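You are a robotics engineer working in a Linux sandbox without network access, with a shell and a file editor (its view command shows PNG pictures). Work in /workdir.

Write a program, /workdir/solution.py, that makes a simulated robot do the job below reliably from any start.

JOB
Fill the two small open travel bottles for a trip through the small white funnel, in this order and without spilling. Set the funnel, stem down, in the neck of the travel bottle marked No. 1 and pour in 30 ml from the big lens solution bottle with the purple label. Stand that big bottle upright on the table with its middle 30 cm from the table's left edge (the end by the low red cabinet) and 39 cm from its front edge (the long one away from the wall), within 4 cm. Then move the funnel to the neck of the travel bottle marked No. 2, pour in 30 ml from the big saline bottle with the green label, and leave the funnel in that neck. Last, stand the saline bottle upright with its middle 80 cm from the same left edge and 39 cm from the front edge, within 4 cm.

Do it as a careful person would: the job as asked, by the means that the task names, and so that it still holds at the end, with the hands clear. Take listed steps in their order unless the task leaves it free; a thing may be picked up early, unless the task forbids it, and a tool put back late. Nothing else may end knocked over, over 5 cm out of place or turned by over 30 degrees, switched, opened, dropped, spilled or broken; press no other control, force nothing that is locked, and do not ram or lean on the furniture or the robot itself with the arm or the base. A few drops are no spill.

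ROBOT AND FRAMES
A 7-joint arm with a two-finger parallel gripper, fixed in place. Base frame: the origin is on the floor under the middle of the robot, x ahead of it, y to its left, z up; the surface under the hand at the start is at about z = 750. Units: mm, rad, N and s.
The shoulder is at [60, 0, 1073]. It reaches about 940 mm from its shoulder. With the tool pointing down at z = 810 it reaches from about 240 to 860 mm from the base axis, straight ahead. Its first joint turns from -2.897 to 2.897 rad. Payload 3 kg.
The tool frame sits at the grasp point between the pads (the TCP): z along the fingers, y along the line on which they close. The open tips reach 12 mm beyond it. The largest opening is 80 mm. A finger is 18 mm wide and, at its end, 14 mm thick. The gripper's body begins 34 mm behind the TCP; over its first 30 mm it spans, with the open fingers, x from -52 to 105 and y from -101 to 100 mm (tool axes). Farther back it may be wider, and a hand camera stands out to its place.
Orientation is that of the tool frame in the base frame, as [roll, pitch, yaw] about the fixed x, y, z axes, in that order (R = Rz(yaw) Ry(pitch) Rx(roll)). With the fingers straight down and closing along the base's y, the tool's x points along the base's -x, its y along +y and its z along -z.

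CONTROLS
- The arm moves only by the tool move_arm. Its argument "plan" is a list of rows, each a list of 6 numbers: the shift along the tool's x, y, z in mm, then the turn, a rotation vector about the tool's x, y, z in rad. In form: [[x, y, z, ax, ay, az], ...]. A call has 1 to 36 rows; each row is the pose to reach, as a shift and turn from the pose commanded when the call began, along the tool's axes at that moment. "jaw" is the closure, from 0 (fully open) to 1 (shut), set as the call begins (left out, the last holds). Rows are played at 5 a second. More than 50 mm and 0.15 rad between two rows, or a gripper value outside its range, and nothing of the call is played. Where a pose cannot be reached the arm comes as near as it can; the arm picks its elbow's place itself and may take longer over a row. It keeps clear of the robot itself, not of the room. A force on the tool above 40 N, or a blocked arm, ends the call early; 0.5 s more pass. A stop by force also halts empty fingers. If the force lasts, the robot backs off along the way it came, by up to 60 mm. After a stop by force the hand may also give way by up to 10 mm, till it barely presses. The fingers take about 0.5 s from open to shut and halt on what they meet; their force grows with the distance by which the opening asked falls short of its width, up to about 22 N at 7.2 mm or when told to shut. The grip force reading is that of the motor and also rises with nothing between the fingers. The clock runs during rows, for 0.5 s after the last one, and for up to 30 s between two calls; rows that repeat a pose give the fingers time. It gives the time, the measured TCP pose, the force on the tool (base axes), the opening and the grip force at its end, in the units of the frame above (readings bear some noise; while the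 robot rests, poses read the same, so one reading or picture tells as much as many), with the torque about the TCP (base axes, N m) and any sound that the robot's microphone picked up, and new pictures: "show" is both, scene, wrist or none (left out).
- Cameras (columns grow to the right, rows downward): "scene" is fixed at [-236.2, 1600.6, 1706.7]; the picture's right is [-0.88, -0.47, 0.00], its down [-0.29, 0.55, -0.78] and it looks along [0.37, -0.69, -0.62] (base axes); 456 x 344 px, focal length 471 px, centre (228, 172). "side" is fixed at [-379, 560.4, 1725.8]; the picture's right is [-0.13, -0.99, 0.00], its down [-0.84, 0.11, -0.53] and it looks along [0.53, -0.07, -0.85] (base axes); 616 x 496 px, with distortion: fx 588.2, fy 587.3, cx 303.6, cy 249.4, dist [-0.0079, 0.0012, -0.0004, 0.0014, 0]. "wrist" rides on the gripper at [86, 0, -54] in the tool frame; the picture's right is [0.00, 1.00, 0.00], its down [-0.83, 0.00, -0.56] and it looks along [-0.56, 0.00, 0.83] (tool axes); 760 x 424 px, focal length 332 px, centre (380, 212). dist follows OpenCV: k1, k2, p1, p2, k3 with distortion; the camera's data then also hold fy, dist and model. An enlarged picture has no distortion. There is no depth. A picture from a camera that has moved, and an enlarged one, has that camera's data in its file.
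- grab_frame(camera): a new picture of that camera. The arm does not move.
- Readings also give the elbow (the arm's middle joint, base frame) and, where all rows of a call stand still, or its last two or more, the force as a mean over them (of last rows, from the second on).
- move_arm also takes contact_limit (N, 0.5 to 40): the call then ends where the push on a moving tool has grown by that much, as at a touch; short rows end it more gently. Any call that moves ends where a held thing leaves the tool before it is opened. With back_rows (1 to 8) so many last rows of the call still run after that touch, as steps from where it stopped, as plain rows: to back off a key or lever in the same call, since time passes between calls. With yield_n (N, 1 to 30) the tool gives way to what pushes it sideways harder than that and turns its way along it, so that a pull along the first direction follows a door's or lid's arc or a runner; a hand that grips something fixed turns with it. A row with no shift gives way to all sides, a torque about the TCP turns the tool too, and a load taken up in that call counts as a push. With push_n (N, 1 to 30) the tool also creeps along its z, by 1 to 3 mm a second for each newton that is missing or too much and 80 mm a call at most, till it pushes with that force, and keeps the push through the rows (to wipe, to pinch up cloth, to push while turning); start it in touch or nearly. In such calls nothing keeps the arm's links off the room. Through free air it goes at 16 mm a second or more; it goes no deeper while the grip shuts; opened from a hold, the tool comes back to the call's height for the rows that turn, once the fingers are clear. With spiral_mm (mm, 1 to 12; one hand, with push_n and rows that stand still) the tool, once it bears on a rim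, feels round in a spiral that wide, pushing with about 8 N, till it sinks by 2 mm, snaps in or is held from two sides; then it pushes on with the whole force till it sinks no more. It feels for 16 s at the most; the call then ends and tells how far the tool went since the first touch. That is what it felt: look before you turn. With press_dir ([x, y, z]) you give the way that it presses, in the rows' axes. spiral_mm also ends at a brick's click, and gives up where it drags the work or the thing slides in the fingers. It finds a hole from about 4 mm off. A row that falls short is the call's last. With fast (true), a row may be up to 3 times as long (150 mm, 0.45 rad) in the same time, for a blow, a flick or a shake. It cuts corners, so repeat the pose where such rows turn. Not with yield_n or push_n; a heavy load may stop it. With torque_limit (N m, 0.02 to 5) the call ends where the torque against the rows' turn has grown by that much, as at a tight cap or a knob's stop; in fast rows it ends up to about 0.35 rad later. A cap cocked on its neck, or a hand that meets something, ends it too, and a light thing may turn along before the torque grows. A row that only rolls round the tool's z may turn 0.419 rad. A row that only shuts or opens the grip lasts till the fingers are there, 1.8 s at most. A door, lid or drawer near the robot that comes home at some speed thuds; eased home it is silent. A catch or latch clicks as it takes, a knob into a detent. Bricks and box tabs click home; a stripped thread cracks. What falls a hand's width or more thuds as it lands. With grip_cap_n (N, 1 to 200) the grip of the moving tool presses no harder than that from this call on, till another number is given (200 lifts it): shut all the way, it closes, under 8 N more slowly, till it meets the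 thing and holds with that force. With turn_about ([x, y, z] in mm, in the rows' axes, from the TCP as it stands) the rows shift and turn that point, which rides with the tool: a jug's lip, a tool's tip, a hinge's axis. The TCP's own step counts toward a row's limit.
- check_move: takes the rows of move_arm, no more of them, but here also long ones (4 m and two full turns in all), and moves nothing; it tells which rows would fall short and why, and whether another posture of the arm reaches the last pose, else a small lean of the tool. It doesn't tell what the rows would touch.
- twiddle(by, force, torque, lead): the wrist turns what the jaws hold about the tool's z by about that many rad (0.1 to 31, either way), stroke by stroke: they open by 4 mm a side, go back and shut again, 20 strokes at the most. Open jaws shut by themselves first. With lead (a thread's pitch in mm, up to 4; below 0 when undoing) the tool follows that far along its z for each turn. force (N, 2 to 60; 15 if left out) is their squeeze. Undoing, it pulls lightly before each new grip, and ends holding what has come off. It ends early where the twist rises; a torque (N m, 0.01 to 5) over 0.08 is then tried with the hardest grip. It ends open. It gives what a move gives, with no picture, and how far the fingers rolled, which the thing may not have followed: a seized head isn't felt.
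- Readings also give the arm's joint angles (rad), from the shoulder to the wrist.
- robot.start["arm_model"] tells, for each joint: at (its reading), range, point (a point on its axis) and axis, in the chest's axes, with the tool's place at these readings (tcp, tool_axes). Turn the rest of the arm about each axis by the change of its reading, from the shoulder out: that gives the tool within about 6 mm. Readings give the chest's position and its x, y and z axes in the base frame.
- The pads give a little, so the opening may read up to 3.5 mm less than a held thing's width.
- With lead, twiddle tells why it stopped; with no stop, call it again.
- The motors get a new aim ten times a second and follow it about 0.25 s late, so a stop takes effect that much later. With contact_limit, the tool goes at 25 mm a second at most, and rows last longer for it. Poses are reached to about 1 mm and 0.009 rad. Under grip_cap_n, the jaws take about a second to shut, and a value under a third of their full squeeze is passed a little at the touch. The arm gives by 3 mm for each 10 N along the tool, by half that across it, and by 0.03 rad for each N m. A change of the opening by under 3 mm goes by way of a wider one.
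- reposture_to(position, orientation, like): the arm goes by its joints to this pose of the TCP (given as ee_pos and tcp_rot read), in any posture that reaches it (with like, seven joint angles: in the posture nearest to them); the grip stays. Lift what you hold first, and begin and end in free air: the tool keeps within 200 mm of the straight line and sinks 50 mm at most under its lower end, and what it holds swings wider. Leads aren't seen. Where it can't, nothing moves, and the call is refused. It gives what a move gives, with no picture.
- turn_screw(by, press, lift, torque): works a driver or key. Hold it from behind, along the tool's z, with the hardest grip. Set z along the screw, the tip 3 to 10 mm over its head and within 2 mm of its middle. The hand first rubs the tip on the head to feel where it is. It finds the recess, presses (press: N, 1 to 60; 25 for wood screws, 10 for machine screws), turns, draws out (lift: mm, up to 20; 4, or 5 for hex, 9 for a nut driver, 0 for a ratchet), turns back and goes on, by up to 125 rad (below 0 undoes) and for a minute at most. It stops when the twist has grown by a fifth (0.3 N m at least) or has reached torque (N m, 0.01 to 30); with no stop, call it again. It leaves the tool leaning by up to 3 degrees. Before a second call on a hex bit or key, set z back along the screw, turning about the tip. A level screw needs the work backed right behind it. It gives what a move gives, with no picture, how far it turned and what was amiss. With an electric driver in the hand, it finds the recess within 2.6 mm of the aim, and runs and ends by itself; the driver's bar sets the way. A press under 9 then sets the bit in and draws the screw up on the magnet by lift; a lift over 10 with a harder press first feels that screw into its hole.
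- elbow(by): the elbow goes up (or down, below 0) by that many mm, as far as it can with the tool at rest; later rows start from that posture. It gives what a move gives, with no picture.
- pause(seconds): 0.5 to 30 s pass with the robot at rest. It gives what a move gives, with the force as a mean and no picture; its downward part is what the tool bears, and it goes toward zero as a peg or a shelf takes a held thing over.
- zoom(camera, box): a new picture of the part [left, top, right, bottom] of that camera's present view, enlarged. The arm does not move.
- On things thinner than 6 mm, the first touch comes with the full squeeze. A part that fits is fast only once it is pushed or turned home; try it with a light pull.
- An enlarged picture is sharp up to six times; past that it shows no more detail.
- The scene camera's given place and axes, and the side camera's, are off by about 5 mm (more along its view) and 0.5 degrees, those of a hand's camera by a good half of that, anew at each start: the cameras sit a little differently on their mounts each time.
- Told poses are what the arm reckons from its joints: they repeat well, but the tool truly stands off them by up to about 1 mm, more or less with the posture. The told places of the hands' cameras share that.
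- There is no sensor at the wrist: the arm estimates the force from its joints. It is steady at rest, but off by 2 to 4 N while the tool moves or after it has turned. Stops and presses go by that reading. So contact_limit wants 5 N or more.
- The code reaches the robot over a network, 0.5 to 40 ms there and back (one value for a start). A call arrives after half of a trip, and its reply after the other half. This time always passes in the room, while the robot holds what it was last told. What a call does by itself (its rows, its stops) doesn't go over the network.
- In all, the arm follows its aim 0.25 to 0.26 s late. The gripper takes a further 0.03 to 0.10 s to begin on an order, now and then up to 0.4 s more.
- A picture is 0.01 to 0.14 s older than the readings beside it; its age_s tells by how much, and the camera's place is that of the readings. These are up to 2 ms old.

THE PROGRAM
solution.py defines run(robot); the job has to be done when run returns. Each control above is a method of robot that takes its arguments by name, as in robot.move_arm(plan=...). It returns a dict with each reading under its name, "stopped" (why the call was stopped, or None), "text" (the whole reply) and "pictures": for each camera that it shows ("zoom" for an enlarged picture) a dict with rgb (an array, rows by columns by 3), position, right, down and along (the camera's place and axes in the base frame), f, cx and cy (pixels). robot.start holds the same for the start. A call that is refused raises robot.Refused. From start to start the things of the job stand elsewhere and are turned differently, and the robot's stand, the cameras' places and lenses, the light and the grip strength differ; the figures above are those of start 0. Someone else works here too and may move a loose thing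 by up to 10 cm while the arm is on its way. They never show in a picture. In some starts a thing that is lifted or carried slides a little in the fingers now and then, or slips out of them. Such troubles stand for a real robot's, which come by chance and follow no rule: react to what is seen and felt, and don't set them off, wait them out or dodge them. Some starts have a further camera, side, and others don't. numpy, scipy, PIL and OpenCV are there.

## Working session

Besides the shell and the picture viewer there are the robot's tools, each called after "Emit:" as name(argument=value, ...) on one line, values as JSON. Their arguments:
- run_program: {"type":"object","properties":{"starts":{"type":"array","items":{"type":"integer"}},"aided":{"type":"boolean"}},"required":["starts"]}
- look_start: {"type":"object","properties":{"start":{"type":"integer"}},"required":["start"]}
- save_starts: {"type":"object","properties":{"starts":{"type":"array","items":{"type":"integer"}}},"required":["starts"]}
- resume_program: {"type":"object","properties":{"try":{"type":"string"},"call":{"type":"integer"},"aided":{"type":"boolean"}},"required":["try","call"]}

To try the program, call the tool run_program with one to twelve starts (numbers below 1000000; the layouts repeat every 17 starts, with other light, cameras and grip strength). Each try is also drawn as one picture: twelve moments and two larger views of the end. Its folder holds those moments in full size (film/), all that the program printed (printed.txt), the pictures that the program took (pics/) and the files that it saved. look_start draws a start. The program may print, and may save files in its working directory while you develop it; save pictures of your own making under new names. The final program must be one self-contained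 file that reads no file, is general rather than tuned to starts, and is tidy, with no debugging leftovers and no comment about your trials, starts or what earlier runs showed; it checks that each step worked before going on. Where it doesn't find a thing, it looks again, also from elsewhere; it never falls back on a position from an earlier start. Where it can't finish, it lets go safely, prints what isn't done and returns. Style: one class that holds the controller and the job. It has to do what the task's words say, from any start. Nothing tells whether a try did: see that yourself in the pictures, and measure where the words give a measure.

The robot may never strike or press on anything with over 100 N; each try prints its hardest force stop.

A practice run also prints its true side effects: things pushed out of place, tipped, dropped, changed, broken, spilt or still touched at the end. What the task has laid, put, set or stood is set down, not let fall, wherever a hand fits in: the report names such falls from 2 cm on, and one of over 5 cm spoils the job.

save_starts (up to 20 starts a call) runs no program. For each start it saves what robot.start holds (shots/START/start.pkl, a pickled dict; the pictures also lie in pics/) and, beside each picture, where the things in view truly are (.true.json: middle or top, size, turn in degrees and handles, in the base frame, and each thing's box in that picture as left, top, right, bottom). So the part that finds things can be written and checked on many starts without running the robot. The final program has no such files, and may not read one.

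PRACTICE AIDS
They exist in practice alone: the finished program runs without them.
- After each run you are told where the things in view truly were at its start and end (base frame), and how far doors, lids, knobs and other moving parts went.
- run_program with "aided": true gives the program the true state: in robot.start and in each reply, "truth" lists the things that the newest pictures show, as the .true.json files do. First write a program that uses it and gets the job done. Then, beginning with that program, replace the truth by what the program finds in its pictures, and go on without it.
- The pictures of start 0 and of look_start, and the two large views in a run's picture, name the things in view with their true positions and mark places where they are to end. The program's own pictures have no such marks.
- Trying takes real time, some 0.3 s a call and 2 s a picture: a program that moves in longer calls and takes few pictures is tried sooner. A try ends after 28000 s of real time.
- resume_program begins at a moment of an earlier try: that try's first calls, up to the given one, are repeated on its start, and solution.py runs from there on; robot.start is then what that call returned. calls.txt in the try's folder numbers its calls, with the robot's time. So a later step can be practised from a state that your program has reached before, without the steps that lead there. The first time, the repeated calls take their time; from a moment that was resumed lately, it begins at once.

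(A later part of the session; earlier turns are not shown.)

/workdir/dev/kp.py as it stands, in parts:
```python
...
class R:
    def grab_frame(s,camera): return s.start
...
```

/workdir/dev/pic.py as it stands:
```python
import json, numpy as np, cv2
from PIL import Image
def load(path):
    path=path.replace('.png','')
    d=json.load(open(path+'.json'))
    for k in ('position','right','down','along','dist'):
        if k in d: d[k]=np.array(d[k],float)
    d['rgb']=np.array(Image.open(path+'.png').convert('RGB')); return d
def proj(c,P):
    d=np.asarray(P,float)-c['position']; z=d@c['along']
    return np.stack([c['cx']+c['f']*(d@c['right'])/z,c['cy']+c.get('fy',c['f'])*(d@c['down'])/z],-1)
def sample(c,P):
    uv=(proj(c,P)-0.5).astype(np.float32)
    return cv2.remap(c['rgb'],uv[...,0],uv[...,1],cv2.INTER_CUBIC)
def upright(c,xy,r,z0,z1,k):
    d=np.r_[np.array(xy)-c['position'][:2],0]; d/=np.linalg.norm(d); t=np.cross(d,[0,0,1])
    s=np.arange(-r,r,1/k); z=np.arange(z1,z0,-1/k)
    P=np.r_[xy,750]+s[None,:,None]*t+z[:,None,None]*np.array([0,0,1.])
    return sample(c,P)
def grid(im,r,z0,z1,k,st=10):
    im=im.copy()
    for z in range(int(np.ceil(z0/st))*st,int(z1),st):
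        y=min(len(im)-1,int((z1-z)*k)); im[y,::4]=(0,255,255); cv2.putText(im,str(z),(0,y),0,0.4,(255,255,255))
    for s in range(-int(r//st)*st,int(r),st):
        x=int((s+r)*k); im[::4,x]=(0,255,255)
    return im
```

```bash
cd /workdir; sed -n 60,175p runs/042_start138/calls.txt | tr '\n' ';'; ls runs/042_start138/film
```

```text
60 86.7 s move_arm;61 86.8 s zoom;62 88.6 s move_arm;63 88.6 s zoom;64 91.2 s move_arm;65 91.2 s zoom;66 93.8 s move_arm;67 93.8 s zoom;68 95.6 s move_arm;69 97.6 s move_arm;70 97.6 s zoom;71 99.2 s move_arm;72 99.2 s zoom;73 99.3 s zoom;74 101.7 s move_arm;75 101.7 s zoom;76 101.8 s zoom;77 103.7 s move_arm;78 103.8 s zoom;79 105.6 s move_arm;80 105.6 s zoom;81 108.2 s move_arm;82 108.2 s zoom;83 110.0 s move_arm;84 111.6 s move_arm;85 113.1 s move_arm;86 113.2 s zoom;87 113.4 s zoom;88 115.0 s move_arm;89 116.8 s move_arm;90 118.5 s move_arm;91 120.7 s move_arm;92 120.7 s zoom;93 124.6 s move_arm;94 126.5 s reposture_to;95 128.3 s reposture_to;96 130.2 s move_arm;97 130.3 s grab_frame;98 133.5 s move_arm;99 133.5 s grab_frame;100 135.7 s move_arm;101 135.8 s grab_frame;102 137.5 s move_arm;103 141.3 s move_arm;104 141.3 s grab_frame;105 144.2 s move_arm;106 146.2 s pause;107 146.3 s grab_frame;108 146.7 s zoom;109 150.5 s move_arm;110 157.6 s move_arm;111 157.7 s grab_frame;112 160.1 s move_arm;113 161.7 s move_arm;114 167.4 s move_arm;115 170.0 s move_arm;116 176.3 s move_arm;117 180.1 s move_arm;118 182.1 s pause;119 182.1 s grab_frame;120 182.5 s zoom;121 186.4 s move_arm;122 193.7 s move_arm;123 193.8 s grab_frame;124 196.2 s move_arm;125 197.8 s move_arm;126 199.5 s move_arm;127 202.1 s move_arm;128 208.6 s move_arm;129 212.3 s move_arm;130 214.4 s pause;131 214.4 s grab_frame;132 214.8 s zoom;133 216.4 s pause;134 216.4 s grab_frame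;135 219.2 s move_arm;136 219.2 s grab_frame;137 222.0 s move_arm;138 222.1 s grab_frame;139 226.1 s move_arm;140 226.1 s grab_frame;141 227.9 s move_arm;142 230.3 s move_arm;143 232.0 s move_arm;144 234.4 s move_arm;145 236.9 s move_arm;146 236.9 s grab_frame;147 238.5 s move_arm;148 240.7 s move_arm;149 248.5 s move_arm;150 248.5 s grab_frame;151 251.9 s move_arm;152 252.0 s grab_frame;153 256.6 s move_arm;154 256.6 s grab_frame;155 260.0 s move_arm;156 260.0 s grab_frame;157 263.4 s move_arm;158 263.4 s grab_frame;159 267.2 s move_arm;160 267.3 s grab_frame;161 273.1 s reposture_to;162 275.0 s reposture_to;163 277.6 s move_arm;164 277.6 s grab_frame;165 280.8 s move_arm;166 280.8 s grab_frame;167 283.0 s move_arm;168 283.1 s grab_frame;169 284.9 s move_arm;170 288.6 s move_arm;171 290.1 s pause;172 292.1 s move_arm;173 293.9 s move_arm;174 295.3 s move_arm;175 297.6 s reposture_to;00_0s.png
01_63s.png
02_99s.png
03_160s.png
04_263s.png
05_367s.png
06_580s.png
07_758s.png
08_947s.png
09_1169s.png
10_1375s.png
11_1681s.png
```

View /workdir/runs/042_start138/film.png

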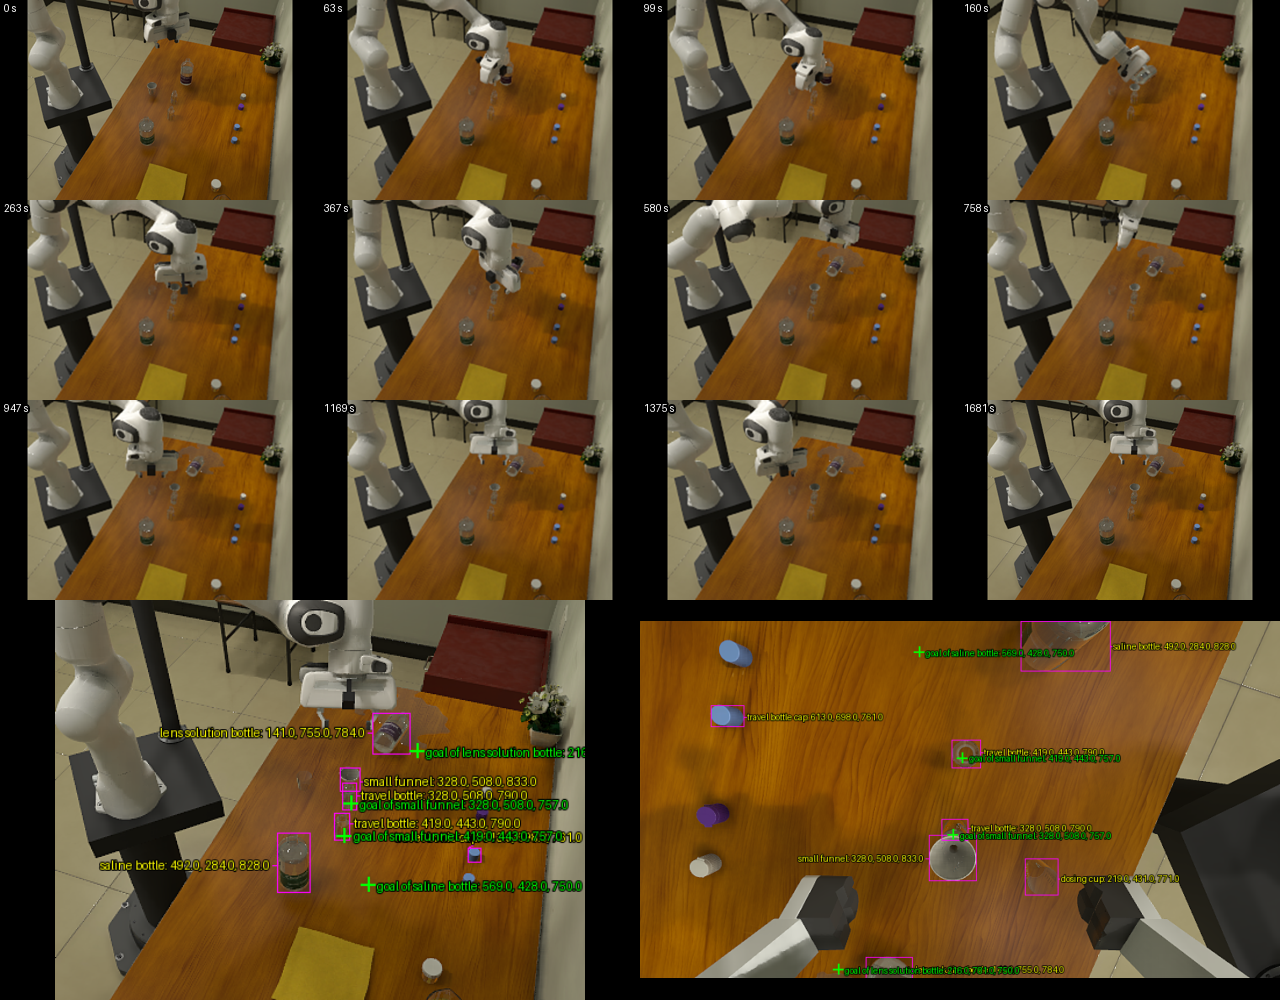

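```bash
cd /workdir; cp solution.py dev/final_041.py; cat > solution.py <<'E'
def run(robot):
    def tell(tag, r):
        print(tag, r["time_s"], r["ee_pos"], "gap", r["finger_gap"], r["grasp_force"], r["force"], r.get("stopped"), r.get("sound"),
              [(t["centre"], t.get("tilt")) for t in r.get("truth", []) if t["name"] == "lens solution bottle"])
    tell("start", robot.start)
    print(robot.start["text"][:700])
    for i in range(2):
        tell("scene", robot.grab_frame(camera="scene"))
        tell("wrist", robot.grab_frame(camera="wrist"))
        robot.pause(seconds=1.0)
E
grep -n "" runs/042_start138/calls.txt | sed -n 168,172p
```

```text
168:168 283.1 s grab_frame
169:169 284.9 s move_arm
170:170 288.6 s move_arm
171:171 290.1 s pause
172:172 292.1 s move_arm
```

Emit:
resume_program(try="runs/042_start138", call=170, aided=true)

```text
start 138: the program crashed; ended at 289 s after 1 calls; force stops 0; side effects: solution tipped; spilled 74 ml or g; solution was dropped, not set down; something was spilt; picture: runs/043_start138/film.png
truly, at the start (base frame, mm): small funnel middle [219.0, 431.0, 782.0], turned -45.0 degrees; travel bottle middle [328.0, 508.0, 790.0], turned 5.0 degrees; lens solution bottle middle [213.0, 644.0, 828.0], turned 38.0 degrees; table top [378.0, 704.0, 750.0], turned -45.0 degrees; travel bottle middle [419.0, 443.0, 790.0], turned 155.0 degrees; saline bottle middle [492.0, 284.0, 828.0], turned 83.0 degrees; dosing cup middle [219.0, 431.0, 771.0], turned -45.0 degrees
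truly, at the end (base frame, mm): small funnel middle [328.0, 508.0, 833.0], turned 5.0 degrees; travel bottle middle [328.0, 508.0, 790.0], turned 5.0 degrees; lens solution bottle middle [141.0, 755.0, 784.0], turned 35.0 degrees; table top [378.0, 704.0, 750.0], turned -45.0 degrees; travel bottle middle [419.0, 443.0, 790.0], turned 155.0 degrees; saline bottle middle [492.0, 284.0, 828.0], turned 83.0 degrees; dosing cup middle [219.0, 431.0, 771.0], turned -45.0 degrees; saline bottle flip lid middle [458.0, 853.0, 771.0], turned to -0.0 degrees (shut 0.0, open 150.0); saline bottle cap middle [457.0, 853.0, 759.0], turned -45.0 degrees; lens solution bottle flip lid middle [514.0, 797.0, 771.0], turned to -0.0 degrees (shut 0.0, open 150.0); lens solution bottle cap middle [514.0, 797.0, 759.0], turned -45.0 degrees
truly, parts that move: saline bottle flip lid turns from 0 (shut) to 150 (open) degrees: -0 at the start, -0 to -0 on the way, -0 at the end; lens solution bottle flip lid turns from 0 (shut) to 150 (open) degrees: -0 at the start, -0 to -0 on the way, -0 at the end
start 288.6 [208.1, 643.8, 967.5] gap 0.0 26.5 [0.3, 1.2, 0.1] stopped in row 16: the held thing left the tool; the commanded pose is now the measured one None [([141.0, 755.0, 784.0], 90)]
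time_s: 288.6
ee_pos: [208.1, 643.8, 967.5]
tcp_rot: [0.029, -1.571, 3.11]
force: [0.3, 1.2, 0.1]
torque: [0.03, 0.33, -0.21]
finger_gap: 0.0
grasp_force: 26.5
joint angles: [1.705, 0.703, -0.042, 1.698, -1.48, 1.618, -0.738]
elbow: [27.9, 265.0, 1261.0]
joints allow a turn about the tool's z of: [2.793, -2.793]
chest position: [0.1, -0.0, 1073.2]
chest axes: [[1.0, 0.0, 0.0], [0.0, 1.0, 0.0], [0.0, 0.0, 1.0]]
stopped in row 16: the held thing left the tool; the commanded pose is now the measured one
Traceback (most recent call last):
  File "solution.py", line 8, in run
    tell("scene", robot.grab_frame(camera="scene"))
    ~~~~^^^^^^^^^^^^^^^^^^^^^^^^^^^^^^^^^^^^^^^^^^^
  File "solution.py", line 3, in tell
    print(tag, r["time_s"], r["ee_pos"], "gap", r["finger_gap"], r["grasp_force"], r["force"], r.get("stopped"), r.get("sound"),
               ~^^^^^^^^^^
KeyError: 'time_s'
```

```bash
cd /workdir; cp dev/final_041.py solution.py; md5sum solution.py; ls runs | tail -2
```

```text
34e7da1780956cf5cf481953212c7cf7  solution.py
042_start138
043_start138
```

```bash
cd /workdir
cat > dev/truth_042.json <<'E'
{"127":{"table":[378,704,-45],"small":[[345,557],[420,458]],"lens":[214,784],"saline":[568,429]},
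"128":{"table":[413,739,-45],"small":[[279,694],[416,567]],"lens":[234,819],"saline":[602,466]},
"129":{"table":[343,739,-45],"small":[[189,627],[295,507]],"lens":[178,819],"saline":[531,467]},
"130":{"table":[343,739,-45],"small":[[190,686],[237,610]],"lens":[167,816],"saline":[535,463]},
"131":{"table":[715,180,-90],"small":[[532,101],[529,15]],"lens":[655,353],"saline":[654,-151]},
"132":{"table":[715,230,-90],"small":[[574,102],[586,40]],"lens":[657,399],"saline":[655,-98]},
"133":{"table":[715,180,-90],"small":[[530,227],[517,32]],"lens":[656,352],"saline":[655,-148]},
"134":{"table":[704,-307,-135],"small":[[672,-138],[515,-312]],"lens":[782,-143],"saline":[429,-496]},
"135":{"table":[715,280,-90],"small":[[531,172],[531,38]],"lens":[654,451],"saline":[655,-48]},
"136":{"table":[343,739,-45],"small":[[277,598],[328,519]],"lens":[175,819],"saline":[531,467]},
"137":{"table":[343,739,-45],"small":[[281,612],[418,498]],"lens":[182,817],"saline":[534,462]}}
E
cd dev && python3 verify.py 042; cd ..; wc -c runs/042_start1{27,28,29,30,31,32,33,34,35,36,37}/printed.txt | head -11; md5sum solution.py runs/041_start115/solution.py runs/042_start138/solution.py
```

```text
127 lens [297. 391.] saline [799. 390.] off 3 1 | fills 29.8 (q 0.54) 29.4 (q 0.53) order [0, 1]
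128 lens [287. 380.] saline [797. 391.] off 17 3 | fills 30.0 (q 0.49) 29.2 (q 0.48) order [0, 1]
129 lens [297. 390.] saline [795. 391.] off 3 5 | fills 29.8 (q 0.50) 28.7 (q 0.44) order [0, 1]
130 lens [291. 380.] saline [801. 391.] off 13 1 | fills 30.4 (q 0.40) 29.9 (q 0.45) order [0, 1]
131 lens [297. 390.] saline [801. 389.] off 3 1 | fills 31.3 (q 0.44) 29.9 (q 0.45) order [0, 1]
132 lens [301. 392.] saline [798. 390.] off 2 2 | fills 29.9 (q 0.34) 29.5 (q 0.38) order [0, 1]
133 lens [298. 391.] saline [798. 390.] off 2 2 | fills 30.6 (q 0.50) 30.9 (q 0.49) order [0, 1]
134 lens [299. 389.] saline [798. 389.] off 1 2 | fills 28.0 (q 0.46) 29.9 (q 0.41) order [0, 1]
135 lens [299. 389.] saline [798. 390.] off 1 2 | fills 29.4 (q 0.48) 30.5 (q 0.43) order [0, 1]
136 lens [295. 388.] saline [795. 391.] off 6 5 | fills 29.4 (q 0.32) 30.2 (q 0.42) order [0, 1]
137 lens [301. 391.] saline [801. 389.] off 2 1 | fills 30.6 (q 0.43) 29.3 (q 0.49) order [0, 1]
0 runs/042_start127/printed.txt
0 runs/042_start128/printed.txt
0 runs/042_start129/printed.txt
0 runs/042_start130/printed.txt
0 runs/042_start131/printed.txt
0 runs/042_start132/printed.txt
0 runs/042_start133/printed.txt
0 runs/042_start134/printed.txt
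0 runs/042_start135/printed.txt
0 runs/042_start136/printed.txt
0 runs/042_start137/printed.txt
34e7da1780956cf5cf481953212c7cf7  solution.py
34e7da1780956cf5cf481953212c7cf7  runs/041_start115/solution.py
34e7da1780956cf5cf481953212c7cf7  runs/042_start138/solution.py
```

View /tmp/t.png

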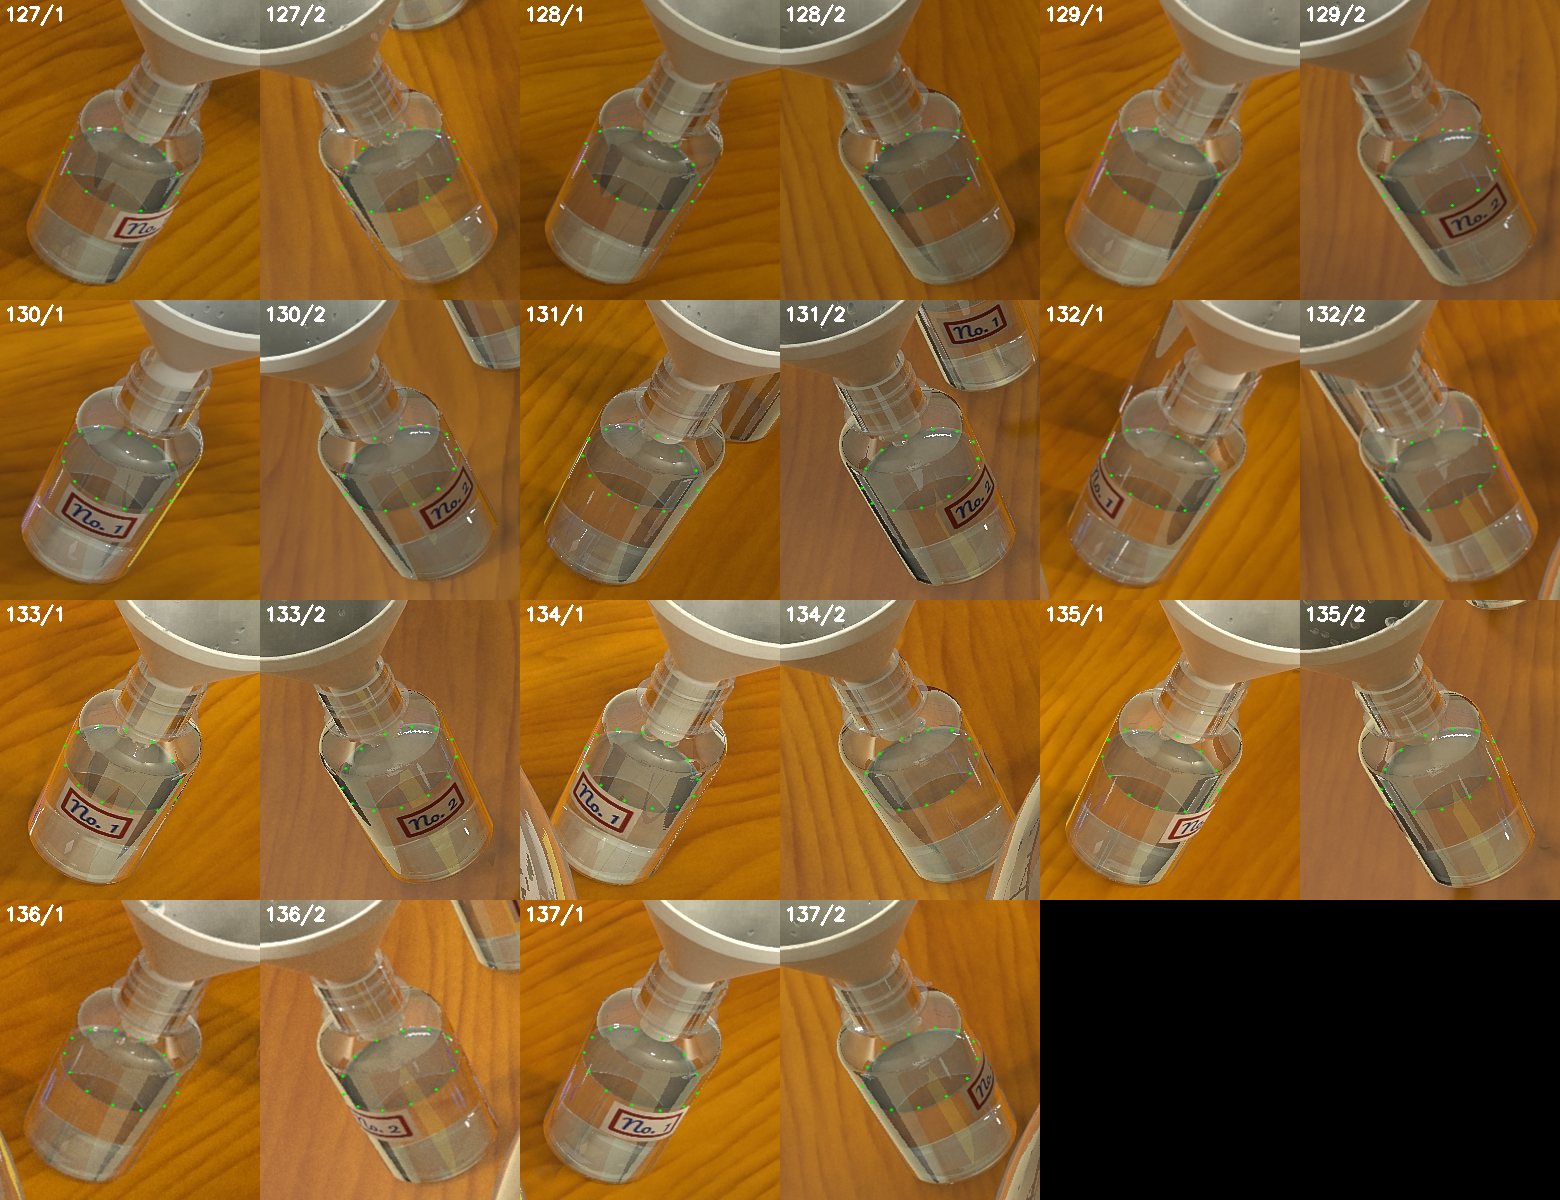

